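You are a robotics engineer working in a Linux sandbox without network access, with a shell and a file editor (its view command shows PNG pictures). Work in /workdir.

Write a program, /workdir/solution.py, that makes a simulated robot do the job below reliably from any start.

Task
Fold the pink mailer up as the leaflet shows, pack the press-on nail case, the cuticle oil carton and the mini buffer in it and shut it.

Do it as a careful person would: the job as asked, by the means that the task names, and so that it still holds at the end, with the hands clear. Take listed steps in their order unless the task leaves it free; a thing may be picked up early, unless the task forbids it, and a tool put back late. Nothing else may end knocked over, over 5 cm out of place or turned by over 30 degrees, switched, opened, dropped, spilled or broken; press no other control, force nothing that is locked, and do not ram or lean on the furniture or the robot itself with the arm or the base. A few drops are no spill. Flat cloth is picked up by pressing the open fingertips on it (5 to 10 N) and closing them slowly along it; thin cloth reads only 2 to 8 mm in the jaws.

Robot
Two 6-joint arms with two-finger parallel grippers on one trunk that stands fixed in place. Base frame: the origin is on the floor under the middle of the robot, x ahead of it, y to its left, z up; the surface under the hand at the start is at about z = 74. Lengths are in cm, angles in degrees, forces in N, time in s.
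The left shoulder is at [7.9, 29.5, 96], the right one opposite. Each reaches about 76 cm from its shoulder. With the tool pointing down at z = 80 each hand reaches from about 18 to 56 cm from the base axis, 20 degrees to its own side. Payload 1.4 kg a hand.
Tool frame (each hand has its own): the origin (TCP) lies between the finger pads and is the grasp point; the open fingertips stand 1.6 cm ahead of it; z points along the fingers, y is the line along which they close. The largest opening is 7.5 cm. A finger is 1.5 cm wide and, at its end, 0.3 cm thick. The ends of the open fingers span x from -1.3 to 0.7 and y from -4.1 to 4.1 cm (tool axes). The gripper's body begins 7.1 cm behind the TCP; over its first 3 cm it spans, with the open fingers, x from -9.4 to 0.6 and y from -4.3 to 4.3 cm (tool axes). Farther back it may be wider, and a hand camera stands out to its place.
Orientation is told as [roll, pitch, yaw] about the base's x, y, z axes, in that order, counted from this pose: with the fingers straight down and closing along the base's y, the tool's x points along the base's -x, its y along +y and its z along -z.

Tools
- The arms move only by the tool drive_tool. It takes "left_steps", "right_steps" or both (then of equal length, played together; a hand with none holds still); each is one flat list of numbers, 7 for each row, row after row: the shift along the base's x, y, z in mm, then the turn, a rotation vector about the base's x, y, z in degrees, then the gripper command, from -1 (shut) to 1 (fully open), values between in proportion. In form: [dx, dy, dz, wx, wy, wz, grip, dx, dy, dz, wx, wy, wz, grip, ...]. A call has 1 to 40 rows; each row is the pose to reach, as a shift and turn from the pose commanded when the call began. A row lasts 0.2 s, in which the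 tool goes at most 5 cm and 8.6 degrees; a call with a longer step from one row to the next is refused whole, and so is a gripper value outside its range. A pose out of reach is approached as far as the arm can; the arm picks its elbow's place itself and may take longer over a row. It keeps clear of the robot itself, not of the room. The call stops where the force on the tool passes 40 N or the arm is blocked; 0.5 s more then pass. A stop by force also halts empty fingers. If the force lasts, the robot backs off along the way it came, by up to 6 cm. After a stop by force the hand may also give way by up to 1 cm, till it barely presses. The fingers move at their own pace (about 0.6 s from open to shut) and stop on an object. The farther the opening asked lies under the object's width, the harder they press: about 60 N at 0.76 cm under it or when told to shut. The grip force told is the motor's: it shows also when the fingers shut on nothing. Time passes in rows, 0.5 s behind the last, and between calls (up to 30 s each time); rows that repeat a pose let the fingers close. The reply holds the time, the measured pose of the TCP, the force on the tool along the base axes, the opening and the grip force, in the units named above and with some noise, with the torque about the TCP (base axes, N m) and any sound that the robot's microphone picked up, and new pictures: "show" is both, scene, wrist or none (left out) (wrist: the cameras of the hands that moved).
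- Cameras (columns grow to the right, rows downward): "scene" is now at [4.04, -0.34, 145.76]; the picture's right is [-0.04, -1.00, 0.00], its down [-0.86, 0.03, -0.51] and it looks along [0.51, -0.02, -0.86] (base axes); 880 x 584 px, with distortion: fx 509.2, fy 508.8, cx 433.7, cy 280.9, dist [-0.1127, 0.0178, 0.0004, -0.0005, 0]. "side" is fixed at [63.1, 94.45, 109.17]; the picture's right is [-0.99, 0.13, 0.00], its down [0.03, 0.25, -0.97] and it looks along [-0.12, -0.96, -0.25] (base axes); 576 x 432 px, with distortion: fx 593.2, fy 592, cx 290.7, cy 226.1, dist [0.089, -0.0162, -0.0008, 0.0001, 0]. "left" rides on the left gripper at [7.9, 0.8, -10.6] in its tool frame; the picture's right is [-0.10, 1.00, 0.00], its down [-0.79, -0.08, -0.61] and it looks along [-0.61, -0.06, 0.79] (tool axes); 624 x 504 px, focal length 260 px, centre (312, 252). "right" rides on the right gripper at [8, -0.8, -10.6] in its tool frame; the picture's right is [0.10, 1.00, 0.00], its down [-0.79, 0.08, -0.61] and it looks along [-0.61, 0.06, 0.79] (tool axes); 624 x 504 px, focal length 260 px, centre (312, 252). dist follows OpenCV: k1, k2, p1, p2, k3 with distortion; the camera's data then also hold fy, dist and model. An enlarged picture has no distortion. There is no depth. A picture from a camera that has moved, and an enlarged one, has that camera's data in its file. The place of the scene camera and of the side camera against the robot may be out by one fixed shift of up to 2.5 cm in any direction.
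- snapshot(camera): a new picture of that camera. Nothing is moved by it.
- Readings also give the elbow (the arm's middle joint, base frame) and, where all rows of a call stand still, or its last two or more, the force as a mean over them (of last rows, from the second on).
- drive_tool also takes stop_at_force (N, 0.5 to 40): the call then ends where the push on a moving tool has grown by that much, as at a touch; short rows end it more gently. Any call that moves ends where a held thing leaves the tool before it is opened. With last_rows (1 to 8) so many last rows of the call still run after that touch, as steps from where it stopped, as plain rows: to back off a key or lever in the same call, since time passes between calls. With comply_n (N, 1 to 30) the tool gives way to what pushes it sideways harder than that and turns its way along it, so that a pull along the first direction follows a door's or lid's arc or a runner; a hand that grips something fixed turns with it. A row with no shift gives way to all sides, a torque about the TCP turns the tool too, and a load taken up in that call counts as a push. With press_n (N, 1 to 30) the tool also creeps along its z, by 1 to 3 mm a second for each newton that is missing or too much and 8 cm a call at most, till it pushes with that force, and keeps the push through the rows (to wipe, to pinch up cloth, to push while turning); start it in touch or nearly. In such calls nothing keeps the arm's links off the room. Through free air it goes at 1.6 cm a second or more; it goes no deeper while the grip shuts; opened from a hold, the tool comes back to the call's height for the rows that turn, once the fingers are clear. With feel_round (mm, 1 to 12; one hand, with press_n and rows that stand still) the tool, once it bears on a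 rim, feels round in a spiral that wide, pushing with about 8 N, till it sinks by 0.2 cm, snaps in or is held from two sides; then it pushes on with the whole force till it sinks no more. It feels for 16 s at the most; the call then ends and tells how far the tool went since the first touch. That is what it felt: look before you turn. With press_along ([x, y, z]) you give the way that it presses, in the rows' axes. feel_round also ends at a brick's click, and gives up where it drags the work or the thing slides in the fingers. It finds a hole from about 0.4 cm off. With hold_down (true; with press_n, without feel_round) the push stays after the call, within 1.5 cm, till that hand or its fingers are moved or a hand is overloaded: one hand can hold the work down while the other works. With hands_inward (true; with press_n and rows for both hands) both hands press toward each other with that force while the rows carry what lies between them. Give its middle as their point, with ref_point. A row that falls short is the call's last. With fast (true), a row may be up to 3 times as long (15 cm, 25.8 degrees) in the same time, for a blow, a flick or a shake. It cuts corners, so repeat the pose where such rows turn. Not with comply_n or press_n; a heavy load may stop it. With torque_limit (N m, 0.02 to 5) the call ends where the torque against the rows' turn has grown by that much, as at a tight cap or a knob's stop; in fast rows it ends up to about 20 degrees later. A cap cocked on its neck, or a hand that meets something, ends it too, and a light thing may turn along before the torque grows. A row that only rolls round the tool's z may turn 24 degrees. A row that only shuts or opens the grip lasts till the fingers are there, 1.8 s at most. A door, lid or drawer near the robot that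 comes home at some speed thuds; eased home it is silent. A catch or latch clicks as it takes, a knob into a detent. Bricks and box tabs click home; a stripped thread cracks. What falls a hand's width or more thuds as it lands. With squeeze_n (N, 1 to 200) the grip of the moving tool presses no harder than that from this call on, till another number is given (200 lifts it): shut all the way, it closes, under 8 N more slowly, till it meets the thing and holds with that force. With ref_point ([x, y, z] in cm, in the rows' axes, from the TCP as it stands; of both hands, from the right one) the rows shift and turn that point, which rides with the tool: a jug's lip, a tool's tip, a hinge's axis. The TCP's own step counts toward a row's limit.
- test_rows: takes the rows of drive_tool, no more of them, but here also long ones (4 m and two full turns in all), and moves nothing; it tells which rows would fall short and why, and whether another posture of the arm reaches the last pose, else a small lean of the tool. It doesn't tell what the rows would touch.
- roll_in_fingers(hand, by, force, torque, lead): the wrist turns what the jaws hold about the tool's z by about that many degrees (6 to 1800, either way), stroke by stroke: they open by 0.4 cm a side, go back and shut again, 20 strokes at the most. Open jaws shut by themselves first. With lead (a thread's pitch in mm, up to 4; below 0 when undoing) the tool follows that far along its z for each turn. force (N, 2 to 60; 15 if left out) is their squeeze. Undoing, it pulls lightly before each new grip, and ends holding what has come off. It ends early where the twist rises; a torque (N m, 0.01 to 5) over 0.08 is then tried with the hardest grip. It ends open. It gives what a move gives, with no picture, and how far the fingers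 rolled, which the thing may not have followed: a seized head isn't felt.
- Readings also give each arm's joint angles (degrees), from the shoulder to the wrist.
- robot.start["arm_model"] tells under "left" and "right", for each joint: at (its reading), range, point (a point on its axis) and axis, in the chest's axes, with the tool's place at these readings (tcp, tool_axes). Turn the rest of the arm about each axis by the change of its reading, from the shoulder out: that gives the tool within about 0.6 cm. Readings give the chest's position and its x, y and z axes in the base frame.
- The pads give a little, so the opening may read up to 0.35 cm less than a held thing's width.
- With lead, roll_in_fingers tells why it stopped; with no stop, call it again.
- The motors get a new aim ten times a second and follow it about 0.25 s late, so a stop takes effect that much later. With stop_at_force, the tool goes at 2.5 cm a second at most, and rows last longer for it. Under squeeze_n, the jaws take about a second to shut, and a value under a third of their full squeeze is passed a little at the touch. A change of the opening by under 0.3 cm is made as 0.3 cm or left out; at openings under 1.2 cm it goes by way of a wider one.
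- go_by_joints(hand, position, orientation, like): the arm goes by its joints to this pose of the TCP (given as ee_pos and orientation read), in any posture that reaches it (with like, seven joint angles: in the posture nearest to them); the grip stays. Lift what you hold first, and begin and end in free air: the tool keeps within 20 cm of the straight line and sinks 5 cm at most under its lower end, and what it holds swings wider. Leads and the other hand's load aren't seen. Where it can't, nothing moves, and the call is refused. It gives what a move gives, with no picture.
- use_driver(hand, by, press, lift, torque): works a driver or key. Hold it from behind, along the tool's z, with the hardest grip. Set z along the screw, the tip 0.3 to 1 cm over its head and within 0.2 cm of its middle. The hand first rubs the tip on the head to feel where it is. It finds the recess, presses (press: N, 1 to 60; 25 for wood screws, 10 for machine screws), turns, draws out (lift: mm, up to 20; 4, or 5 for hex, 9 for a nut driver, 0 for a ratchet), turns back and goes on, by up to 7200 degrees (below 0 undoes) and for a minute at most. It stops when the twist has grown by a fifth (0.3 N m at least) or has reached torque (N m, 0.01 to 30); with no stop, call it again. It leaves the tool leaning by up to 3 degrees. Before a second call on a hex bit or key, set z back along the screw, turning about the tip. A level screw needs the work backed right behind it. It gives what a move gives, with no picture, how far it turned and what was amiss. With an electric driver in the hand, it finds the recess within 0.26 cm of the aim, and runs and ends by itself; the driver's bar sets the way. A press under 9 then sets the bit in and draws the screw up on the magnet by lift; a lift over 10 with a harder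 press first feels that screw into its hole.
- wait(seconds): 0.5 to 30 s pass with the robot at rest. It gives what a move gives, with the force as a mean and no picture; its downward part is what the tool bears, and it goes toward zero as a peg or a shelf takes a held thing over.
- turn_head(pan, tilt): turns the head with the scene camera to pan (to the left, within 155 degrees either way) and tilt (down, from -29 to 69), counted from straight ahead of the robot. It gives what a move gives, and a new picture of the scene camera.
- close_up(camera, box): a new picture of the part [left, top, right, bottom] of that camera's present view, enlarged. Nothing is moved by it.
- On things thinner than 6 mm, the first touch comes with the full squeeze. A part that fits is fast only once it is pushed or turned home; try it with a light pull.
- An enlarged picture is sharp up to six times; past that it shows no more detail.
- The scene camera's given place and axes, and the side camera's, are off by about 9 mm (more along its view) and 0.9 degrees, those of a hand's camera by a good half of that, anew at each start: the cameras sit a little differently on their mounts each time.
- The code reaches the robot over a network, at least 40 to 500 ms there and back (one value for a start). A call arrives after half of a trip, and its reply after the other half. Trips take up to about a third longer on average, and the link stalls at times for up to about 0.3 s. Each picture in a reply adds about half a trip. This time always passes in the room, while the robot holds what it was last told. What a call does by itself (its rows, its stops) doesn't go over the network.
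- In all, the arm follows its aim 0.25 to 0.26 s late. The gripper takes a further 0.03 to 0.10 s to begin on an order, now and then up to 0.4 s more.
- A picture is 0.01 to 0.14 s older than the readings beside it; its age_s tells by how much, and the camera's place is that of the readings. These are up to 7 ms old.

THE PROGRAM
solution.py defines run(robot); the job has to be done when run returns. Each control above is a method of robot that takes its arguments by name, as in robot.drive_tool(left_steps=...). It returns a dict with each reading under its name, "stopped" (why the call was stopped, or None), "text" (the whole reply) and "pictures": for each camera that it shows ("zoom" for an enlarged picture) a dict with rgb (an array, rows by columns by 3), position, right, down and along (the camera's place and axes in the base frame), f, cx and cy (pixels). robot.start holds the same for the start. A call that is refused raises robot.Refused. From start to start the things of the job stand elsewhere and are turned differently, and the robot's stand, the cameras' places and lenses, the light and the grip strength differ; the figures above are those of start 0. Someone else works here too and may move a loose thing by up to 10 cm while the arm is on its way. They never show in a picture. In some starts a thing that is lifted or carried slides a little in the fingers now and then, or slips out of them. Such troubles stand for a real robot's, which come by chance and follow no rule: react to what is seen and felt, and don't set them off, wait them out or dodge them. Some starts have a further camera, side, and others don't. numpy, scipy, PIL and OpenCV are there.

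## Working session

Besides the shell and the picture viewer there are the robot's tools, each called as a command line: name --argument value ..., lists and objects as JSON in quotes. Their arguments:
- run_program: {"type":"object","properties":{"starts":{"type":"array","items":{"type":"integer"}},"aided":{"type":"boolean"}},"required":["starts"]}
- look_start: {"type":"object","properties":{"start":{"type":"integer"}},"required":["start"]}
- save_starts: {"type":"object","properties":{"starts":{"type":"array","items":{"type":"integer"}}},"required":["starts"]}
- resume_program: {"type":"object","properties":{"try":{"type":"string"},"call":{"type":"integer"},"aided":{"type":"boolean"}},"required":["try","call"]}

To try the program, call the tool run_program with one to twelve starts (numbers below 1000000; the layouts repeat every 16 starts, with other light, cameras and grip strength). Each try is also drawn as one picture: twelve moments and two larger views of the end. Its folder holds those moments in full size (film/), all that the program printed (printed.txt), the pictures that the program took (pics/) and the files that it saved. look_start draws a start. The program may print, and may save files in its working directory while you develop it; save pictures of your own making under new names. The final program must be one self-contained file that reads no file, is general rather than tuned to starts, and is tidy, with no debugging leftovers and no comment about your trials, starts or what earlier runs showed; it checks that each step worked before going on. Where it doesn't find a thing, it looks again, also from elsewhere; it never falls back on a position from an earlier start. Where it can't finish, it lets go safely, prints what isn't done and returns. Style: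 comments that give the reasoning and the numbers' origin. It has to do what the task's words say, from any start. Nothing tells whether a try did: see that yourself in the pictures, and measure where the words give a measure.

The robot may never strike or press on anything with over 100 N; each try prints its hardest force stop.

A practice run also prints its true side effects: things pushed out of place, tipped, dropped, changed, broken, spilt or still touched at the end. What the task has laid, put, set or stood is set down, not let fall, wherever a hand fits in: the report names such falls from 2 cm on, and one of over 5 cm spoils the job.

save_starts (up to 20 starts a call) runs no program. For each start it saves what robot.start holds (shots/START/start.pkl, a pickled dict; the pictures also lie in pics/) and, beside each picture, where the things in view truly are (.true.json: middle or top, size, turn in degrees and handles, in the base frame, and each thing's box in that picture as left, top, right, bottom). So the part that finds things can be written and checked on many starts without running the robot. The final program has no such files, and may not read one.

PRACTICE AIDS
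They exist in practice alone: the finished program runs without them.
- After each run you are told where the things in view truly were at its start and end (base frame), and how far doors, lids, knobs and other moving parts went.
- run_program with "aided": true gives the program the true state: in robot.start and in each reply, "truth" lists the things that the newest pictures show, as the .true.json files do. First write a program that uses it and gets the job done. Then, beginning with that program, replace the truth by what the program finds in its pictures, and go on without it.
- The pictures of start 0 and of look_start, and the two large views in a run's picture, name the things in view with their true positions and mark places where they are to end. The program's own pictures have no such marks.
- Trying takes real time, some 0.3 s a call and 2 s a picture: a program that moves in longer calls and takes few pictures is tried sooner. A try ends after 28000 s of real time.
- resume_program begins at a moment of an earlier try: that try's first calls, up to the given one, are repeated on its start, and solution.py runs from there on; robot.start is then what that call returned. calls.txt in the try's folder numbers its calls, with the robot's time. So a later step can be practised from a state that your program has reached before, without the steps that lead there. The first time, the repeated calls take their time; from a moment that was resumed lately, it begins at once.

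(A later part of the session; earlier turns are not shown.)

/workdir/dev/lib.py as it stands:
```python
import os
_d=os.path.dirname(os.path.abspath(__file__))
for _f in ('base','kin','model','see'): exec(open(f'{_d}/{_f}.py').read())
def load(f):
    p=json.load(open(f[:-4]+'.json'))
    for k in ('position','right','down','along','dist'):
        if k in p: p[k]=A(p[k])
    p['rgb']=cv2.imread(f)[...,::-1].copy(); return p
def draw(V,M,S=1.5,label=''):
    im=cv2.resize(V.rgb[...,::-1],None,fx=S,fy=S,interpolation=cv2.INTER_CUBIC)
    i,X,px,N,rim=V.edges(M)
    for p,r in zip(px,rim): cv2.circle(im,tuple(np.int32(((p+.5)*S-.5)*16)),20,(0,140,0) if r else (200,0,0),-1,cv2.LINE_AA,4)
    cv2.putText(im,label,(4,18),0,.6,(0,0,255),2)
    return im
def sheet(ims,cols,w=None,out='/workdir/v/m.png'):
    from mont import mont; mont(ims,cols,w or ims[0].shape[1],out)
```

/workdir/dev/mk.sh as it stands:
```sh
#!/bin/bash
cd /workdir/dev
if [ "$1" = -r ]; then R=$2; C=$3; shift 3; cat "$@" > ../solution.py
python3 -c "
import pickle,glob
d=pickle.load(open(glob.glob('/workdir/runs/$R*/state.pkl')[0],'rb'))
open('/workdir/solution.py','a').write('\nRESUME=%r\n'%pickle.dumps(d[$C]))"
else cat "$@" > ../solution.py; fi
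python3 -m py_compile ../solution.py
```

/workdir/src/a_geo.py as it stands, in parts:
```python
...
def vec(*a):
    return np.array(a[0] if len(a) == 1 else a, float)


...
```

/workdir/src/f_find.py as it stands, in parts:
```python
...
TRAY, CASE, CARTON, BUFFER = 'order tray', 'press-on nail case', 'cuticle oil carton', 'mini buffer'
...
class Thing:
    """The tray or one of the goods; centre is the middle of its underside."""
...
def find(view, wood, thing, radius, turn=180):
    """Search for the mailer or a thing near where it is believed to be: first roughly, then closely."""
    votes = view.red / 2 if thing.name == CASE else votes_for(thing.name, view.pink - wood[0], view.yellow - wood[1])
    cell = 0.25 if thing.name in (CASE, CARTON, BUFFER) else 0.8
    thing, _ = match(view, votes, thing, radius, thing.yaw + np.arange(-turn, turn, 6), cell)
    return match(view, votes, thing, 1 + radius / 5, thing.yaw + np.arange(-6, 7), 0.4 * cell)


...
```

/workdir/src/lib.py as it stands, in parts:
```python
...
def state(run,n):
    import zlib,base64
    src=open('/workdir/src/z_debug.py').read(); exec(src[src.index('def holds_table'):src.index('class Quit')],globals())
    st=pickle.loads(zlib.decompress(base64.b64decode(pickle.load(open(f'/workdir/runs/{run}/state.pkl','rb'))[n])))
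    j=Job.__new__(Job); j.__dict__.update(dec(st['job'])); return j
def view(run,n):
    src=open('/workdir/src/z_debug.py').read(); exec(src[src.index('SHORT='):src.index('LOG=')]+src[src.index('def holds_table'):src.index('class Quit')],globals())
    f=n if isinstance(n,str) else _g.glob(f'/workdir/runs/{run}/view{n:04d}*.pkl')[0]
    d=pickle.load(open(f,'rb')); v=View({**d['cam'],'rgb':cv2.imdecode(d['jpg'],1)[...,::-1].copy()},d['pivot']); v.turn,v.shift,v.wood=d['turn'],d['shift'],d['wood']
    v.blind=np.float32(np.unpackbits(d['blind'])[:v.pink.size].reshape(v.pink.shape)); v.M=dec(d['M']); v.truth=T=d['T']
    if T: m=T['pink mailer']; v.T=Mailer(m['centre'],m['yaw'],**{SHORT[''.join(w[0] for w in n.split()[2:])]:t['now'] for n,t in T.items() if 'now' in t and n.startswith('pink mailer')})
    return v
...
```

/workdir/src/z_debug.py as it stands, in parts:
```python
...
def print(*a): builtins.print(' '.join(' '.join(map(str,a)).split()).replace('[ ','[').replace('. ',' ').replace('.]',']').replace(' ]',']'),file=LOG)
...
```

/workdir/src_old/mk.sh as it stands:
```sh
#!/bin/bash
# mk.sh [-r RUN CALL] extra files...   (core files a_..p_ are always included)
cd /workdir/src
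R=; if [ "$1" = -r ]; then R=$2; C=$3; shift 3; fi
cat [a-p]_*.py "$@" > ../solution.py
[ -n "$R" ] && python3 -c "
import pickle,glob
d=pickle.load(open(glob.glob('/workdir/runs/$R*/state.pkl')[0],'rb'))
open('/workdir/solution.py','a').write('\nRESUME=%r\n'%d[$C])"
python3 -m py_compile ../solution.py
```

View /workdir/v/m.png

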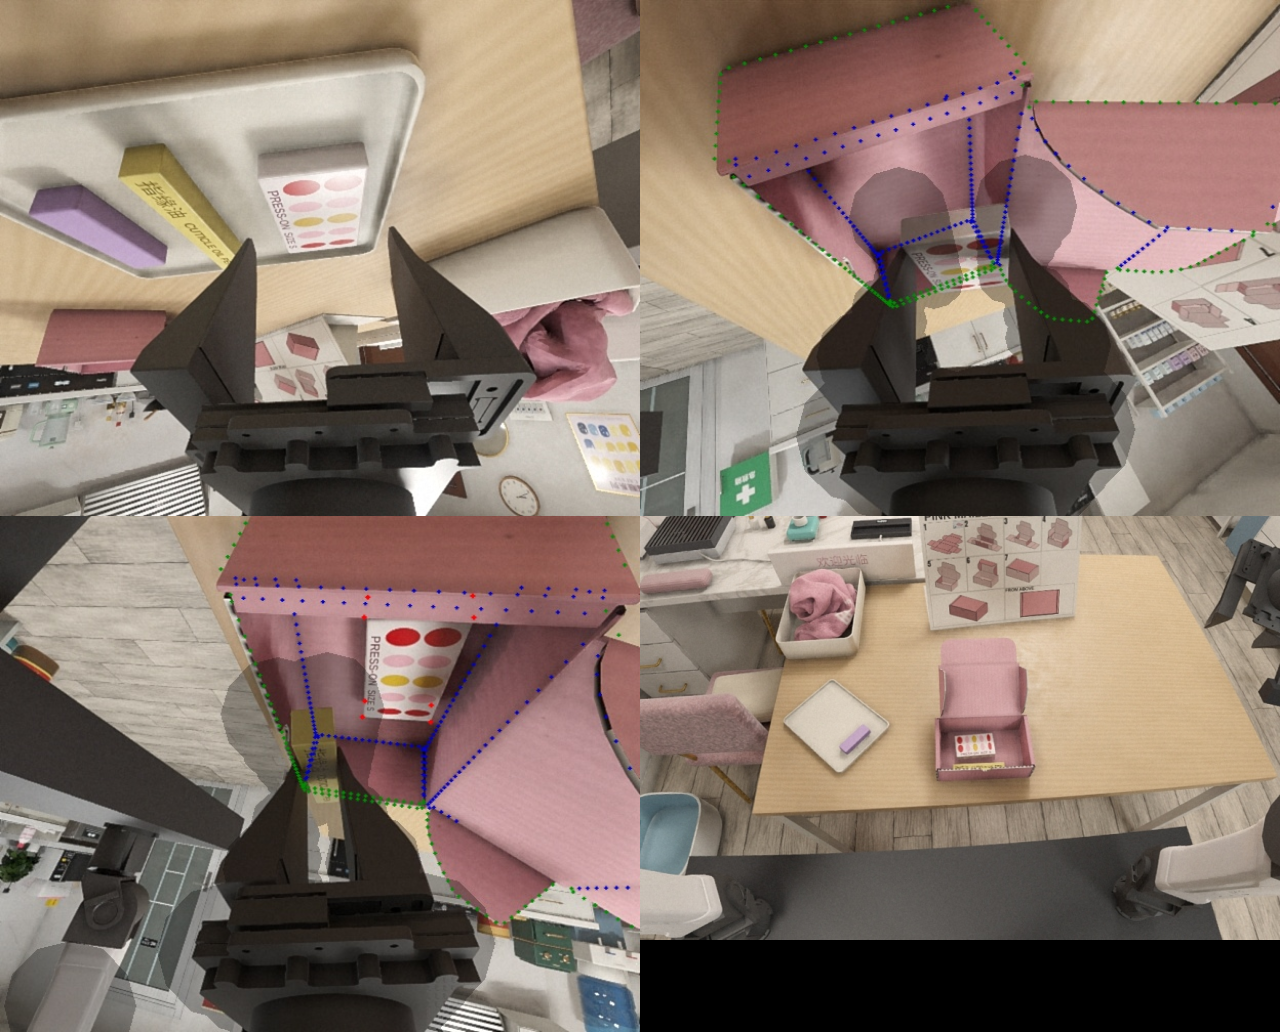

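```bash
cd /workdir/src; cat > t.py <<'E'
from lib import *
j=state('113_start2',509); ims=[]
for n in (500,517):
    v=view('113_start2',n); T=v.truth; w=j.woods['left']
    t=Thing(CARTON,vec(*T[CARTON]['centre'][:2],74.4),T[CARTON]['yaw']); s,q=find(v,w,t,3,12); print(n,w,q,t.centre,s.centre-t.centre,s.yaw-t.yaw, state('113_start2',486).space.things[CARTON].centre)
    im=v.rgb[...,::-1].copy(); im[v.blind>0]//=2; ims.append(im)
sheet(ims,2,480)
E
python3 t.py
```

```text
500 [np.float32(-0.09374197), np.float32(0.35746926)] 0.15509042143821716 [46.  22.5 74.4] [-0.6  -0.25  0.  ] -1.0 [45.5  22.32 74.4 ]
517 [np.float32(-0.09374197), np.float32(0.35746926)] 0.2397107034921646 [46.  22.5 74.4] [-0.6  -0.15  0.  ] -1.0 [45.5  22.32 74.4 ]
```

View /workdir/v/m.png

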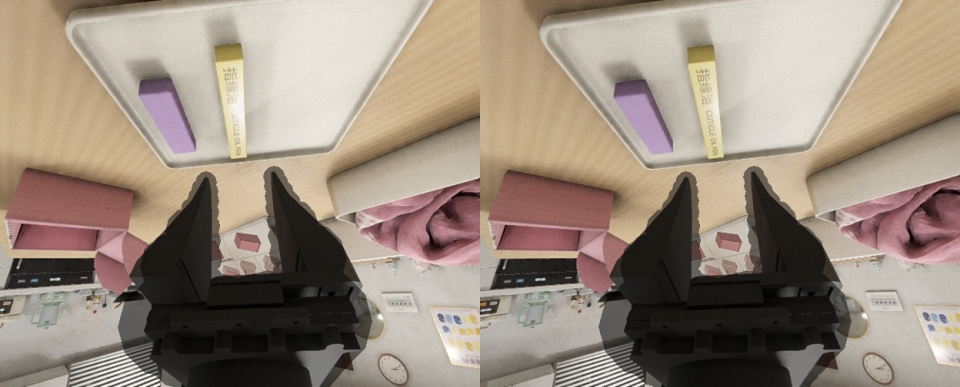

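```bash
cd /workdir/src; ls -la; wc -l *.py; cat mk.sh; nproc; free -g
```

```text
total 232
drwxr-xr-x  2 agent agent  4096 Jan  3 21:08 .
drwxr-xr-x 11 agent agent  4096 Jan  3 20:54 ..
-rw-r--r--  1 agent agent  2342 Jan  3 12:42 a_geo.py
-rw-r--r--  1 agent agent  5743 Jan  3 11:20 b_arm.py
-rw-r--r--  1 agent agent  8864 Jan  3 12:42 c_rig.py
-rw-r--r--  1 agent agent  6151 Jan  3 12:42 d_model.py
-rw-r--r--  1 agent agent  2880 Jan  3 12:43 dry.py
-rw-r--r--  1 agent agent  1476 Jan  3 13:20 dry.txt
-rw-r--r--  1 agent agent 13567 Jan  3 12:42 e_see.py
-rw-r--r--  1 agent agent  2141 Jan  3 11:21 ev.py
-rw-r--r--  1 agent agent  8631 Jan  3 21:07 f_find.py
-rw-r--r--  1 agent agent   748 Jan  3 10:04 fmap.py
-rw-r--r--  1 agent agent 11315 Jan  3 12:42 g_plan.py
-rw-r--r--  1 agent agent 25245 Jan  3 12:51 h_ways.py
-rw-r--r--  1 agent agent 14324 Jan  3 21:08 i_bench.py
-rw-r--r--  1 agent agent 11059 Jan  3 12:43 j_fold.py
-rw-r--r--  1 agent agent  7081 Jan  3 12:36 k_pack.py
-rw-r--r--  1 agent agent  8269 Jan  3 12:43 l_job.py
-rwxr-xr-x  1 agent agent   448 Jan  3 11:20 lg
-rw-r--r--  1 agent agent  4362 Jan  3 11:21 lib.py
-rwxr-xr-x  1 agent agent   573 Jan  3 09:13 mk.sh
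-rw-r--r--  1 agent agent   233 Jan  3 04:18 sub.py
-rw-r--r--  1 agent agent   357 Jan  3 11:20 sv.py
-rw-r--r--  1 agent agent   411 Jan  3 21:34 t.py
-rw-r--r--  1 agent agent   370 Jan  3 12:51 t2.py
-rw-r--r--  1 agent agent  1088 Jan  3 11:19 t3.py
-rwxr-xr-x  1 agent agent   100 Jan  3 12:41 tr
-rw-r--r--  1 agent agent  1263 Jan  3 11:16 x1.py
-rw-r--r--  1 agent agent   750 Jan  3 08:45 x2.py
-rw-r--r--  1 agent agent  9151 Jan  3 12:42 z_debug.py
    98 a_geo.py
   115 b_arm.py
   174 c_rig.py
   142 d_model.py
    51 dry.py
   228 e_see.py
    27 ev.py
   155 f_find.py
    17 fmap.py
   197 g_plan.py
   420 h_ways.py
   266 i_bench.py
   217 j_fold.py
   142 k_pack.py
   171 l_job.py
    60 lib.py
     4 sub.py
     6 sv.py
     7 t.py
     6 t2.py
    14 t3.py
    17 x1.py
    13 x2.py
   129 z_debug.py
  2676 total
#!/bin/bash
# mk.sh            final program;   mk.sh [-r RUN CALL] -d 'python settings' [extra files]   debug build
cd /workdir/src
R=; if [ "$1" = -r ]; then R=$2; C=$3; shift 3; fi
cat [a-p]_*.py > ../solution.py
if [ "$1" = -d ]; then cat z_debug.py >> ../solution.py; echo "$2" >> ../solution.py; shift 2; [ -n "$1" ] && cat "$@" >> ../solution.py; fi
[ -n "$R" ] && python3 -c "
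import pickle,glob
d=pickle.load(open(glob.glob('/workdir/runs/$R/state.pkl')[0],'rb'))
open('/workdir/solution.py','a').write('\nRESUME=%r\n'%d[$C])"
python3 -m py_compile ../solution.py
2
               total        used        free      shared  buff/cache   available
Mem:               3           0           3           0           0           3
Swap:              0           0           0
```

```bash
cd /workdir/src; cat a_geo.py b_arm.py c_rig.py d_model.py
```

```text
import re
from collections import namedtuple
from contextlib import suppress
from functools import partial
from itertools import product

import cv2
import numpy as np
from scipy.optimize import least_squares
from scipy.sparse import csgraph, csr_matrix
from scipy.spatial.transform import Rotation

# ---------------------------------------------------------------- geometry (cm, degrees, N)

TABLE = 74.0
UP, ZERO = np.array([0.0, 0.0, 1.0]), np.zeros(3)
HANDS = ('left', 'right')
OTHER = {'left': 'right', 'right': 'left'}


def vec(*a):
    return np.array(a[0] if len(a) == 1 else a, float)


def norm(v):
    return np.linalg.norm(v, axis=-1)


def unit(v):
    return vec(v) / (norm(v)[..., None] + 1e-12)


def dot(a, b):
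    return (a * b).sum(-1)


def cos(deg):
    return np.cos(np.radians(deg))


def sin(deg):
    return np.sin(np.radians(deg))


def atan2(y, x):
    return np.degrees(np.arctan2(y, x))


def wrap(deg, period=360):
    return (deg + period / 2) % period - period / 2


def spin(w):
    """The rotation matrix of a rotation vector."""
    return Rotation.from_rotvec(w, degrees=True).as_matrix()


def rot(axis, deg):
    return spin(unit(axis) * deg)


def rotvec(R):
    return Rotation.from_matrix(R).as_rotvec(degrees=True)


def axes(z, x):
    """Tool axes with the fingers along z and the camera's side as near to x as can be."""
    z = unit(z)
    x = unit(x - z * dot(x, z)[..., None])
    return np.stack([x, np.cross(z, x), z], -1)


def box_gap(X, low, high):
    """How far points lie outside a box (below 0: inside)."""
    off = np.maximum(low - X, X - high)
    return norm(np.maximum(off, 0)) + np.minimum(off.max(-1), 0)


def project(cam, P):
    P = np.atleast_2d(P) - cam['position']
    depth = P @ cam['along']
    x, y = P @ cam['right'] / depth, P @ cam['down'] / depth
    if 'dist' in cam:
        k1, k2, p1, p2, k3 = cam['dist']
        r = x * x + y * y
        k = 1 + k1 * r + k2 * r * r + k3 * r ** 3
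        x, y = x * k + 2 * p1 * x * y + p2 * (r + 2 * x * x), y * k + p1 * (r + 2 * y * y) + 2 * p2 * x * y
    return np.stack([cam['f'] * x + cam['cx'], cam.get('fy', cam['f']) * y + cam['cy']], -1)


class Failed(Exception):
    """A step did not work; the text says which."""


class OutOfReach(Failed):
    """The robot would not take a hand as far as it was asked."""


# ---------------------------------------------------------------- the arms

# Link lengths and joint ranges as robot.start['arm_model'] gives them; the left arm mirrors the right.
MIRROR = {'right': 1, 'left': -1}
FOOT = {'right': vec(6, -30, 96), 'left': vec(6, 30, 96)}
UPPER_ARM, FOREARM, FOREARM_BEND, WRIST = 26.4, 25.22, 13.76, 7.39
TCP_FROM_WRIST = vec(4.39, 0, 16.63)
RANGES = vec([(-148, 173), (-88, 118), (2, 175), (-88, 88), (2, 178), (-118, 118)])
STIFFNESS = vec(75, 75, 78, 12, 13, 12)  # N m a radian: the joints' torque over their lag while the hand presses
TIP = 1.6
WIDE = 7.5


def arm_plane(azimuth):
    """The way out from the shoulder, and the way across the arm's plane."""
    out = np.stack([cos(azimuth), sin(azimuth), 0 * azimuth], -1)
    return out, np.cross(UP, out)


def dipped(out, deg):
    return out * cos(deg)[..., None] - UP * sin(deg)[..., None]


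def ik(hand, P, R):
    """Joint angles for TCP poses, the degrees left to the nearest limit, and shoulder, elbow and wrist joints."""
    wrist = P - R @ TCP_FROM_WRIST
    azimuth = atan2(wrist[..., 1] - FOOT[hand][1], wrist[..., 0] - FOOT[hand][0])
    out, across = arm_plane(azimuth)
    x, z = R[..., 0], R[..., 2]
    pitch = atan2(-z[..., 2], dot(z, out))
    swing = np.degrees(np.arcsin(np.clip(dot(z, across), -1, 1)))
    shoulder, knuckle = FOOT[hand] + 2 * out, wrist - WRIST * dipped(out, pitch)
    span = norm(knuckle - shoulder)

    def angle_between(a, b, opposite):
        return np.degrees(np.arccos(np.clip((a * a + b * b - opposite ** 2) / (2 * a * b), -1, 1)))
    q2 = 90 - atan2((knuckle - shoulder)[..., 2], dot(knuckle - shoulder, out)) - angle_between(UPPER_ARM, span, FOREARM)
    q3 = 180 - angle_between(UPPER_ARM, FOREARM, span) + FOREARM_BEND
    x0, m = -dipped(out, pitch - 90), MIRROR[hand]
    q = np.stack([m * azimuth, q2, q3, pitch - q2 - q3 + 90, 90 - m * swing, m * atan2(dot(np.cross(x0, x), z), dot(x0, x))], -1)
    # A straight elbow is a limit too: a centimetre of reach left counts as 8 degrees.
    margin = np.minimum(np.minimum(q - RANGES[:, 0], RANGES[:, 1] - q).min(-1), 8 * (UPPER_ARM + FOREARM - span))
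    return q, margin, (shoulder, shoulder + UPPER_ARM * dipped(out, q2 - 90), knuckle, wrist)


def fk(hand, q):
    m = MIRROR[hand]
    out, across = arm_plane(m * q[..., 0])
    forearm = q[..., 1] + q[..., 2] - 90
    pitch, swing, roll = forearm + q[..., 3], (m * (90 - q[..., 4]))[..., None], m * q[..., 5:]
    wrist = (FOOT[hand] + 2 * out + UPPER_ARM * dipped(out, q[..., 1] - 90)
             + FOREARM * dipped(out, forearm - FOREARM_BEND) + WRIST * dipped(out, pitch))
    z, x0 = dipped(out, pitch) * cos(swing) + across * sin(swing), -dipped(out, pitch - 90)
    R = axes(z, x0 * cos(roll) + np.cross(z, x0) * sin(roll))
    return wrist + R @ TCP_FROM_WRIST, R


def levers(hand, q):
    """How far the fingertips move for a turn of each joint, in metres a radian."""
    P, R = fk(hand, q[..., None, :] + 0.1 * np.eye(7, 6))
    tips = P + TIP * R[..., 2]
    return (tips[..., :6, :] - tips[..., 6:, :]) / 100 / np.radians(0.1)


def give(hand, q, push):
    """By how many degrees the joints yield when the fingertips push with a force."""
    return np.degrees(dot(levers(hand, q), push[..., None, :]) / STIFFNESS)


def push_for(hand, q, lag):
    """The force under which the fingertips lag so far behind their aim."""
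    L = levers(hand, q)
    return np.linalg.solve(100 * L.T / STIFFNESS @ L + 0.01 * np.eye(3), lag)


def hand_balls():
    """Balls that fill a hand, as the pictures show it: x, y, z, radius, and the side to which each opens."""
    # A finger is a plate that widens at 45 degrees away from the camera, toward its 'heel', and thickens to 2.4 cm.
    # Along its rim the balls lie so close that no card fits between them.
    plate = [(.4, 1.4), (.35, .6), (.25, -.35), (.15, -1.45), (0, -2.9), (-.4, -4.9),
             (-.45, 1.4), (-.95, .85), (-1.5, .2), (-2.15, -.55), (-2.85, -1.35), (-3.55, -2.3), (-4.6, -3.5), (-6.4, -4.7), (-8.6, -5.4),
             (-1.7, -2.4), (-2.6, -4.4)]
    radii = np.interp([-z for _, z in plate], (-1.6, 1.2, 5.5), (.18, .38, 1.2))
    balls = [(x, s * r, z, r, s) for (x, z), r in zip(plate, radii) for s in (-1, 1)]
    fingers = len(balls)
    balls += [(x, y, -7.5, 1.4, 0) for x in (-.7, -3.3, -5.9, -8.5) for y in (-3, -1, 1, 3)]
    balls += [(-4.4, 0, z, 3, 0) for z in (-10.5, -13, -15.5, -18)]
    balls += [(8.5, 0, -12, 2.3, 0), (5, 0, -12.4, .9, 0), (3, 0, -12.4, .9, 0), (1, 0, -12.4, .9, 0)]
    return vec(balls), fingers


BALLS, FINGER_BALLS = hand_balls()


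def body(hand, P, R, opening):
    """Middles and radii of balls that fill hand and arm, and the degrees left to the joints' limits."""
    _, margin, (shoulder, elbow, knuckle, wrist) = ik(hand, P, R)
    local = BALLS[:, :3] + (np.asarray(opening)[..., None] * BALLS[:, 4] / 2)[..., None] * vec(0, 1, 0)
    back = unit(np.cross(wrist - knuckle, np.cross(UP, wrist - FOOT[hand])))
    arm = [wrist + 5.5 * back, knuckle + 4 * back] + [knuckle + (elbow - knuckle) * k for k in np.linspace(0, 1, 6)]
    arm.append((shoulder + elbow) / 2)
    X = np.concatenate([P[..., None, :] + local @ np.swapaxes(R, -1, -2), np.stack(arm, -2)], -2)
    return X, np.r_[BALLS[:, 3], 3.8, 3.4, 4.2, 4.2, 4.4, 4.6, 5, 5.5, 5.5], margin


def fingertip(R, opening, toward):
    """From the TCP to the end of the gripping face of the finger that is farther toward a direction."""
    return R[..., 2] * TIP + R[..., 1] * (np.sign(dot(R[..., 1], toward)) * opening / 2)[..., None]


def corner_drop(R):
    """How far the lower corner of a leaning finger's 1.2 cm wide end lies under its middle."""
    return 0.6 * np.abs(R[..., 2, 0])[..., None] * UP


# ---------------------------------------------------------------- moving

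# Friction stops each joint this far short of its aim (read off aim and arrival in free moves, less a sixth).
SLACK = vec(0.28, 1.15, 0.85, 1.1, 1.0, 0.9)
# A pose to reach (None keeps the last), the force of the fingertips there, and the mailer as it then is.
Step = namedtuple('Step', 'p R jaws push mailer', defaults=(None, None, None, ZERO, None))


def in_small_steps(steps):
    """The same path with a step about every millimetre."""
    path = [steps[0]]
    for a, b in zip(steps, steps[1:]):
        turn, n = rotvec(b.R @ a.R.T), int(10 * norm(b.p - a.p)) + 1
        path += [Step(a.p + k * (b.p - a.p), spin(k * turn) @ a.R, a.jaws + k * (b.jaws - a.jaws), a.push + k * (b.push - a.push), b.mailer)
                 for k in np.arange(1, n + 1) / n]
    return path


class Hand:
    """What is known of one hand. Poses are true ones: readings put right by what its camera last saw."""

    def __init__(self, name, reading):
        self.name = name
        self.shift, self.turn = np.zeros(3), np.eye(3)
        self.mounts, self.fixes = [], np.zeros((0, 6))
        self.read(reading)
        self.jaws = self.opening
        self.resume()

    def read(self, reading):
        turned = Rotation.from_euler('xyz', reading[self.name + '_orientation'], degrees=True).as_matrix()
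        self.raw = vec(reading[self.name + '_ee_pos']), turned @ np.diag([-1.0, 1.0, -1.0])
        self.opening = reading[self.name + '_opening']
        self.force = vec(reading[self.name + '_ft_force'])

    def resume(self):
        """After a stop the robot's aim is where the hand is."""
        self.joints, self.heading, self.push = ik(self.name, *self.raw)[0], np.zeros(6), ZERO

    def check_aim(self):
        """Rows count from the last command, so an error in what that was would last. In free air it shows."""
        if norm(self.pose[0] - self.aim[0]) > 1:
            self.joints = ik(self.name, *self.raw)[0]

    @property
    def pose(self):
        return self.raw[0] + self.shift, self.turn @ self.raw[1]

    @property
    def aim(self):
        p, R = fk(self.name, self.joints)
        return p + self.shift, self.turn @ R

    def put_right(self, shift, turn):
        self.shift, self.turn = self.shift + shift, turn @ self.turn
        self.fixes = np.vstack([self.fixes, np.r_[self.shift, rotvec(self.turn) @ self.raw[1]]])

    def expect(self, R):
        """In a new posture the best guess is the mean of the errors so far; their turn rides with the tool."""
        mean = self.fixes.sum(0) / (len(self.fixes) + 0.3)
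        self.shift, self.turn = mean[:3], spin(R @ mean[3:])

    def command(self, p, R, push):
        q = ik(self.name, p - self.shift, self.turn.T @ R)[0]
        self.heading = np.clip(self.heading + (q - self.joints) / 0.15, -1, 1)
        self.joints, self.push = q, push
        return self.commanded()

    def commanded(self):
        """Each joint is led by its slack and by what it yields to the push, so that the hand keeps its pose."""
        q = self.joints + SLACK * self.heading + give(self.name, self.joints, self.push)
        # Where a wrist joint would pass its limit, the whole hand is shifted instead.
        (p, R), (_, Q) = fk(self.name, q), fk(self.name, np.r_[q[:3], np.clip(q[3:], RANGES[3:, 0] + 2, RANGES[3:, 1] - 2)])
        return p + TIP * (R - Q)[:, 2], Q


class Rig:
    """The robot's calls, and the newest readings."""

    def __init__(self, robot):
        self.robot = robot
        self.hands = {name: Hand(name, robot.start) for name in HANDS}
        self.clicks = 0

    def call(self, name, **args):
        try:
            reply = getattr(self.robot, name)(**args)
        except self.robot.Refused as refusal:
            for hand in self.hands.values():
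                hand.resume()
            raise Failed(f'the robot refused a call: {refusal}') from refusal
        for hand in self.hands.values():
            if hand.name + '_ee_pos' in reply:
                hand.read(reply)
        self.clicks += sum(line.count('click') for line in reply['text'].splitlines() if 'heard' in line)
        return reply

    def picture(self, camera):
        return self.call('snapshot', camera=camera)['pictures'][camera]

    def move(self, name, steps, stride=2.5, rest=0, **options):
        """Drive through steps, by stride cm a row at most; 3.5 N of push count as a centimetre."""
        hand = self.hands[name]
        rows = [(*hand.commanded(), 0, hand.joints, hand.heading, hand.push)]
        for step in steps:
            (p, R), push = hand.aim, hand.push
            shift, turn = (ZERO if step.p is None else step.p - p), (ZERO if step.R is None else rotvec(step.R @ R.T))
            hand.jaws = hand.jaws if step.jaws is None else step.jaws
            n = int(max(norm(shift + (step.push - push) / 3.5) / stride, norm(turn) / 7) - 1e-3) + 1
            for k in np.arange(1, n + 1) / n:
                (a, Ra), (b, Rb) = rows[-1][:2], hand.command(p + shift * k, spin(turn * k) @ R, push + (step.push - push) * k)
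                w = rotvec(Rb @ Ra.T)
                parts = int(max(norm(b - a) / 4.9, norm(w) / 8.5)) + 1
                rows += [(a + (b - a) * j, spin(w * j) @ Ra, hand.jaws, hand.joints, hand.heading, hand.push) for j in np.arange(1, parts + 1) / parts]
        rows += rows[-1:] * rest
        for first in range(0, len(rows) - 1, 40):
            reply = self.drive(name, rows[first:first + 41], **options)
            short = re.search(r'out of reach.*?\(row (\d+): (.*?);', reply['text'])
            if reply['stopped']:
                hand.resume()
                raise Failed(f"the {name} hand stopped: {reply['stopped']}")
            if short:
                p, R, _, hand.joints, hand.heading, hand.push = rows[first + int(short[1]) - 1]
                if 'meet' in short[2]:
                    # Right at the robot's guard the next move might be refused too.
                    away = vec(2, 0, 0) if 'body' in short[2] else vec(0, -2 * MIRROR[name], 0)
                    self.drive(name, [(p, R), (p + away, R, hand.jaws)])
                    hand.joints = hand.joints + ik(name, p + away, R)[0] - ik(name, p, R)[0]
                raise OutOfReach(f'the {name} hand fell short: {short[2]}')

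    def drive(self, name, rows, **options):
        """One call, from the pose in the first row through the poses and openings in the others."""
        p0, R0 = rows[0][:2]
        numbers = [float(v) for p, R, jaws, *_ in rows[1:] for v in (*(10 * (p - p0)), *rotvec(R @ R0.T), np.clip(2 * jaws / WIDE - 1, -1, 1))]
        return self.call('drive_tool', **{name + '_steps': numbers}, **options)

    def go(self, name, p=None, R=None, jaws=None, push=ZERO, **options):
        self.move(name, [Step(p, R, jaws, push)], **options)

    def follow(self, name, steps, pace=1.3, most=4.5, finger=ZERO):
        """Work along a path against a load that is only roughly known. Gives the mailer as far as it was bent.

        The aim gains a pace with each call, but in the direction that the path has where the lagging hand truly is.
        If only one finger works, its side is given, so that the jaws may open or close on the way.
        """
        hand, path = self.hands[name], in_small_steps(steps)
        P = vec([step.p + fingertip(step.R, step.jaws, finger) for step in path])
        along = np.r_[0, np.cumsum(norm(np.diff(P, axis=0)))]
        tangents, i, lag, aside = unit(np.gradient(P, axis=0)), 0, 0.0, np.zeros(3)
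        while along[-1] - along[i] > 0.25 and lag < most and norm(hand.push) < 23:
            k = min(np.searchsorted(along, along[i] + pace), len(P) - 1)
            try:
                self.move(name, [path[k]._replace(push=path[k].push + push_for(name, hand.joints, lag * tangents[k] + aside))], stride=0.7)
            except OutOfReach:
                lag = most
            tip = hand.pose[0] + fingertip(hand.pose[1], hand.opening, finger)
            i += np.argmin(norm(P[i:k + 25] - tip))
            lag += max(along[k] - along[i], 0.3) if k == len(P) - 1 else along[k] - along[i]
            aside += 0.6 * (P[i] - tip)
            aside -= tangents[i] * (aside @ tangents[i])
            aside *= min(1, 2.5 / (norm(aside) + 1e-9))
        return path[i].mailer

    def settle(self, name, step, within=0.2, tries=2):
        """Add what the hand still lacks of a pose to its aim. More than friction explains is a touch, and is left."""
        hand = self.hands[name]
        for _ in range(tries):
            p, R = hand.pose
            error = rotvec(step.R @ R.T)
            if norm(step.p - p) > 1.3 or (norm(step.p - p) < within and norm(error) < 2.5):
                break
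            self.go(name, hand.aim[0] + 0.9 * (step.p - p), spin(0.7 * error) @ hand.aim[1], push=hand.push)


# ---------------------------------------------------------------- the mailer

CARD = 0.3


def blank():
    """Panel -> (parent, a point of its crease, the way out from it, outline), measured on the flat blank.

    u runs to the right and v to the back, from the middle of the base.
    """
    def box(u0, u1, v0, v1):
        return [(u0, v0), (u1, v0), (u1, v1), (u0, v1)]
    tuck = [(-8.17, 23.6), (8.17, 23.6), (8.17, 27.3), (7.5, 28.65), (6.1, 29.3), (-6.1, 29.3), (-7.5, 28.65), (-8.17, 27.3)]
    ear = [(9.5, 6.1), (14.95, 6.1), (14.95, 10.3), (12.35, 11.75), (9.5, 11.75)]
    wing = [(8.73 + 5.27 * k, 12.4 + 5.0 * k ** 1.8) for k in np.linspace(0, 1, 6)] + [(14, 21.1), (8.73, 23)]
    inner = [(16.82, -5.6), (22.85, -5.3), (22.85, 5.3), (16.82, 5.6)]
    panels = {'base': (None, (0, 0), (1, 0), box(-9.82, 9.82, -5.9, 5.9)),
              'front': ('base', (0, -5.9), (0, -1), box(-9.48, 9.48, -12.2, -5.9)),
              'back': ('base', (0, 5.9), (0, 1), box(-9.48, 9.48, 5.9, 12.2)),
              'lid': ('back', (0, 12.2), (0, 1), box(-8.73, 8.73, 12.2, 23.6)),
              'tuck': ('lid', (0, 23.6), (0, 1), tuck)}
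    for side, s in (('R', 1), ('L', -1)):
        for name, parent, crease, outline in (('fear', 'front', 9.5, [(u, -v) for u, v in ear]), ('bear', 'back', 9.5, ear),
                                              ('wing', 'lid', 8.73, wing), ('outer', 'base', 9.82, box(9.82, 16.12, -5.9, 5.9)),
                                              ('top', 'outer' + side, 16.12, box(16.12, 16.82, -5.6, 5.6)),
                                              ('inner', 'top' + side, 16.82, inner)):
            panels[name + side] = parent, (s * crease, 0), (s, 0), [(s * u, v) for u, v in outline]
    return panels


def half_planes(outline):
    """Inward normals and offsets of a convex outline's sides."""
    P = vec(outline)
    N = unit((np.roll(P, -1, 0) - P)[:, ::-1] * (-1, 1))
    N *= np.sign(dot(P.mean(0) - P, N))[:, None]
    return N.T, dot(P, N)


PANELS = blank()
SIDES = {name: half_planes(panel[3]) for name, panel in PANELS.items()}
SIGN = {'R': 1, 'L': -1}


def wall_creases(side):
    return [name + side for name in ('outer', 'top', 'inner')]


def springs_back_to(bend):
    """The angle at which a crease rests after it was bent this far (a line through measured pairs)."""
    return 0.62 * max(bend - 14, 0)


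def bend_for(rest):
    return rest / 0.62 + 14


def crease_torque(length, bend, rest=0):
    """N cm that hold a crease of this length at an angle (from the hands' lag): elastic near its rest, then nearly even."""
    return length * (1.1 + 0.006 * bend) * min(1, (bend - rest) / (bend_for(abs(rest)) - abs(rest)))


class Mailer:
    """The middle and turn of the base, and the angle of every crease; the base's is how far it is rocked back."""

    name = 'pink mailer'

    def __init__(self, centre, yaw, **angles):
        self.centre, self.yaw = vec(centre[0], centre[1], TABLE), yaw
        self.pose = np.r_[self.centre[:2], yaw]
        self.angle = {name: float(angles.get(name, 0)) for name in PANELS}
        self.R = rot(UP, yaw)
        self.u, self.v = self.R[:, 0], self.R[:, 1]
        rocked = self.R @ rot((-1, 0, 0), self.angle['base'])
        self.frames = {'base': (rocked, self.at(0, 5.9, CARD / 2) - 5.9 * rocked[:, 1])}

    def but(self, **angles):
        return Mailer(self.centre, self.yaw, **{**self.angle, **angles})

    def stands(self, side):
        """Whether a side wall is rolled in. One that is not held by its tabs springs much farther open."""
        outer, top, inner = (self.angle[name] for name in wall_creases(side))
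        return outer > 75 and top + inner > 148

    def settled(self):
        """A crease that seems to be open by less than can be measured lies flat, and a side wall squares all that it holds."""
        square = [name for side in SIGN if self.stands(side) for name in (*wall_creases(side), 'fear' + side, 'bear' + side, 'front', 'back')]
        return self.but(**{**{name: 0 for name, angle in self.angle.items() if abs(angle) < 7}, **dict.fromkeys(square, 90)})

    def moved(self, centre, yaw):
        return Mailer(centre, yaw, **self.angle)

    def at(self, u, v, z=0.0):
        return self.centre + self.R @ vec(u, v, z)

    def local(self, p):
        return (p - self.centre) @ self.R

    def frame(self, name):
        """Turn and shift that take a panel from the flat blank to where it is."""
        if name not in self.frames:
            parent, crease, out, _ = PANELS[name]
            R, t = self.frame(parent)
            Q = R @ rot((out[1], -out[0], 0), self.angle[name])
            self.frames[name] = Q, t + (R - Q) @ vec(*crease, 0)
        return self.frames[name]

    def on(self, name, uv, over=0.0):
        """Where points of the blank are, so far over the middle of the card."""
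        R, t = self.frame(name)
        return t + vec(uv) @ R[:, :2].T + over * R[:, 2]

    def across(self, name):
        """The way from a panel's crease to its free edge, and the way that it faces."""
        R = self.frame(name)[0]
        return R @ vec(*PANELS[name][2], 0), R[:, 2]

    def crease(self, name):
        """A point of a panel's crease, the way out from it on the flat, and the way that the panel first rises."""
        parent, point, out, _ = PANELS[name]
        R = self.frame(parent)[0]
        return self.on(parent, point), R @ vec(*out, 0), R[:, 2]

    def outline(self, name):
        return self.on(name, PANELS[name][3])

    def shapes(self):
        return [self.outline(name) for name in PANELS]

    def rims(self):
        return np.concatenate([P + k * (np.roll(P, 1, 0) - P) for P in self.shapes() for k in (0, .25, .5, .75)])

    def beside(self, name, X):
        """How far points lie outside a panel's outline (below 0: inside), and how far over its middle."""
        R, t = self.frame(name)
        L, (N, offset) = (X - t) @ R, SIDES[name]
        return (offset - L[..., :2] @ N).max(-1), L[..., 2]

    def gap(self, name, X):
        outside, over = self.beside(name, X)
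        return np.hypot(np.maximum(outside, 0), over) - CARD / 2
```

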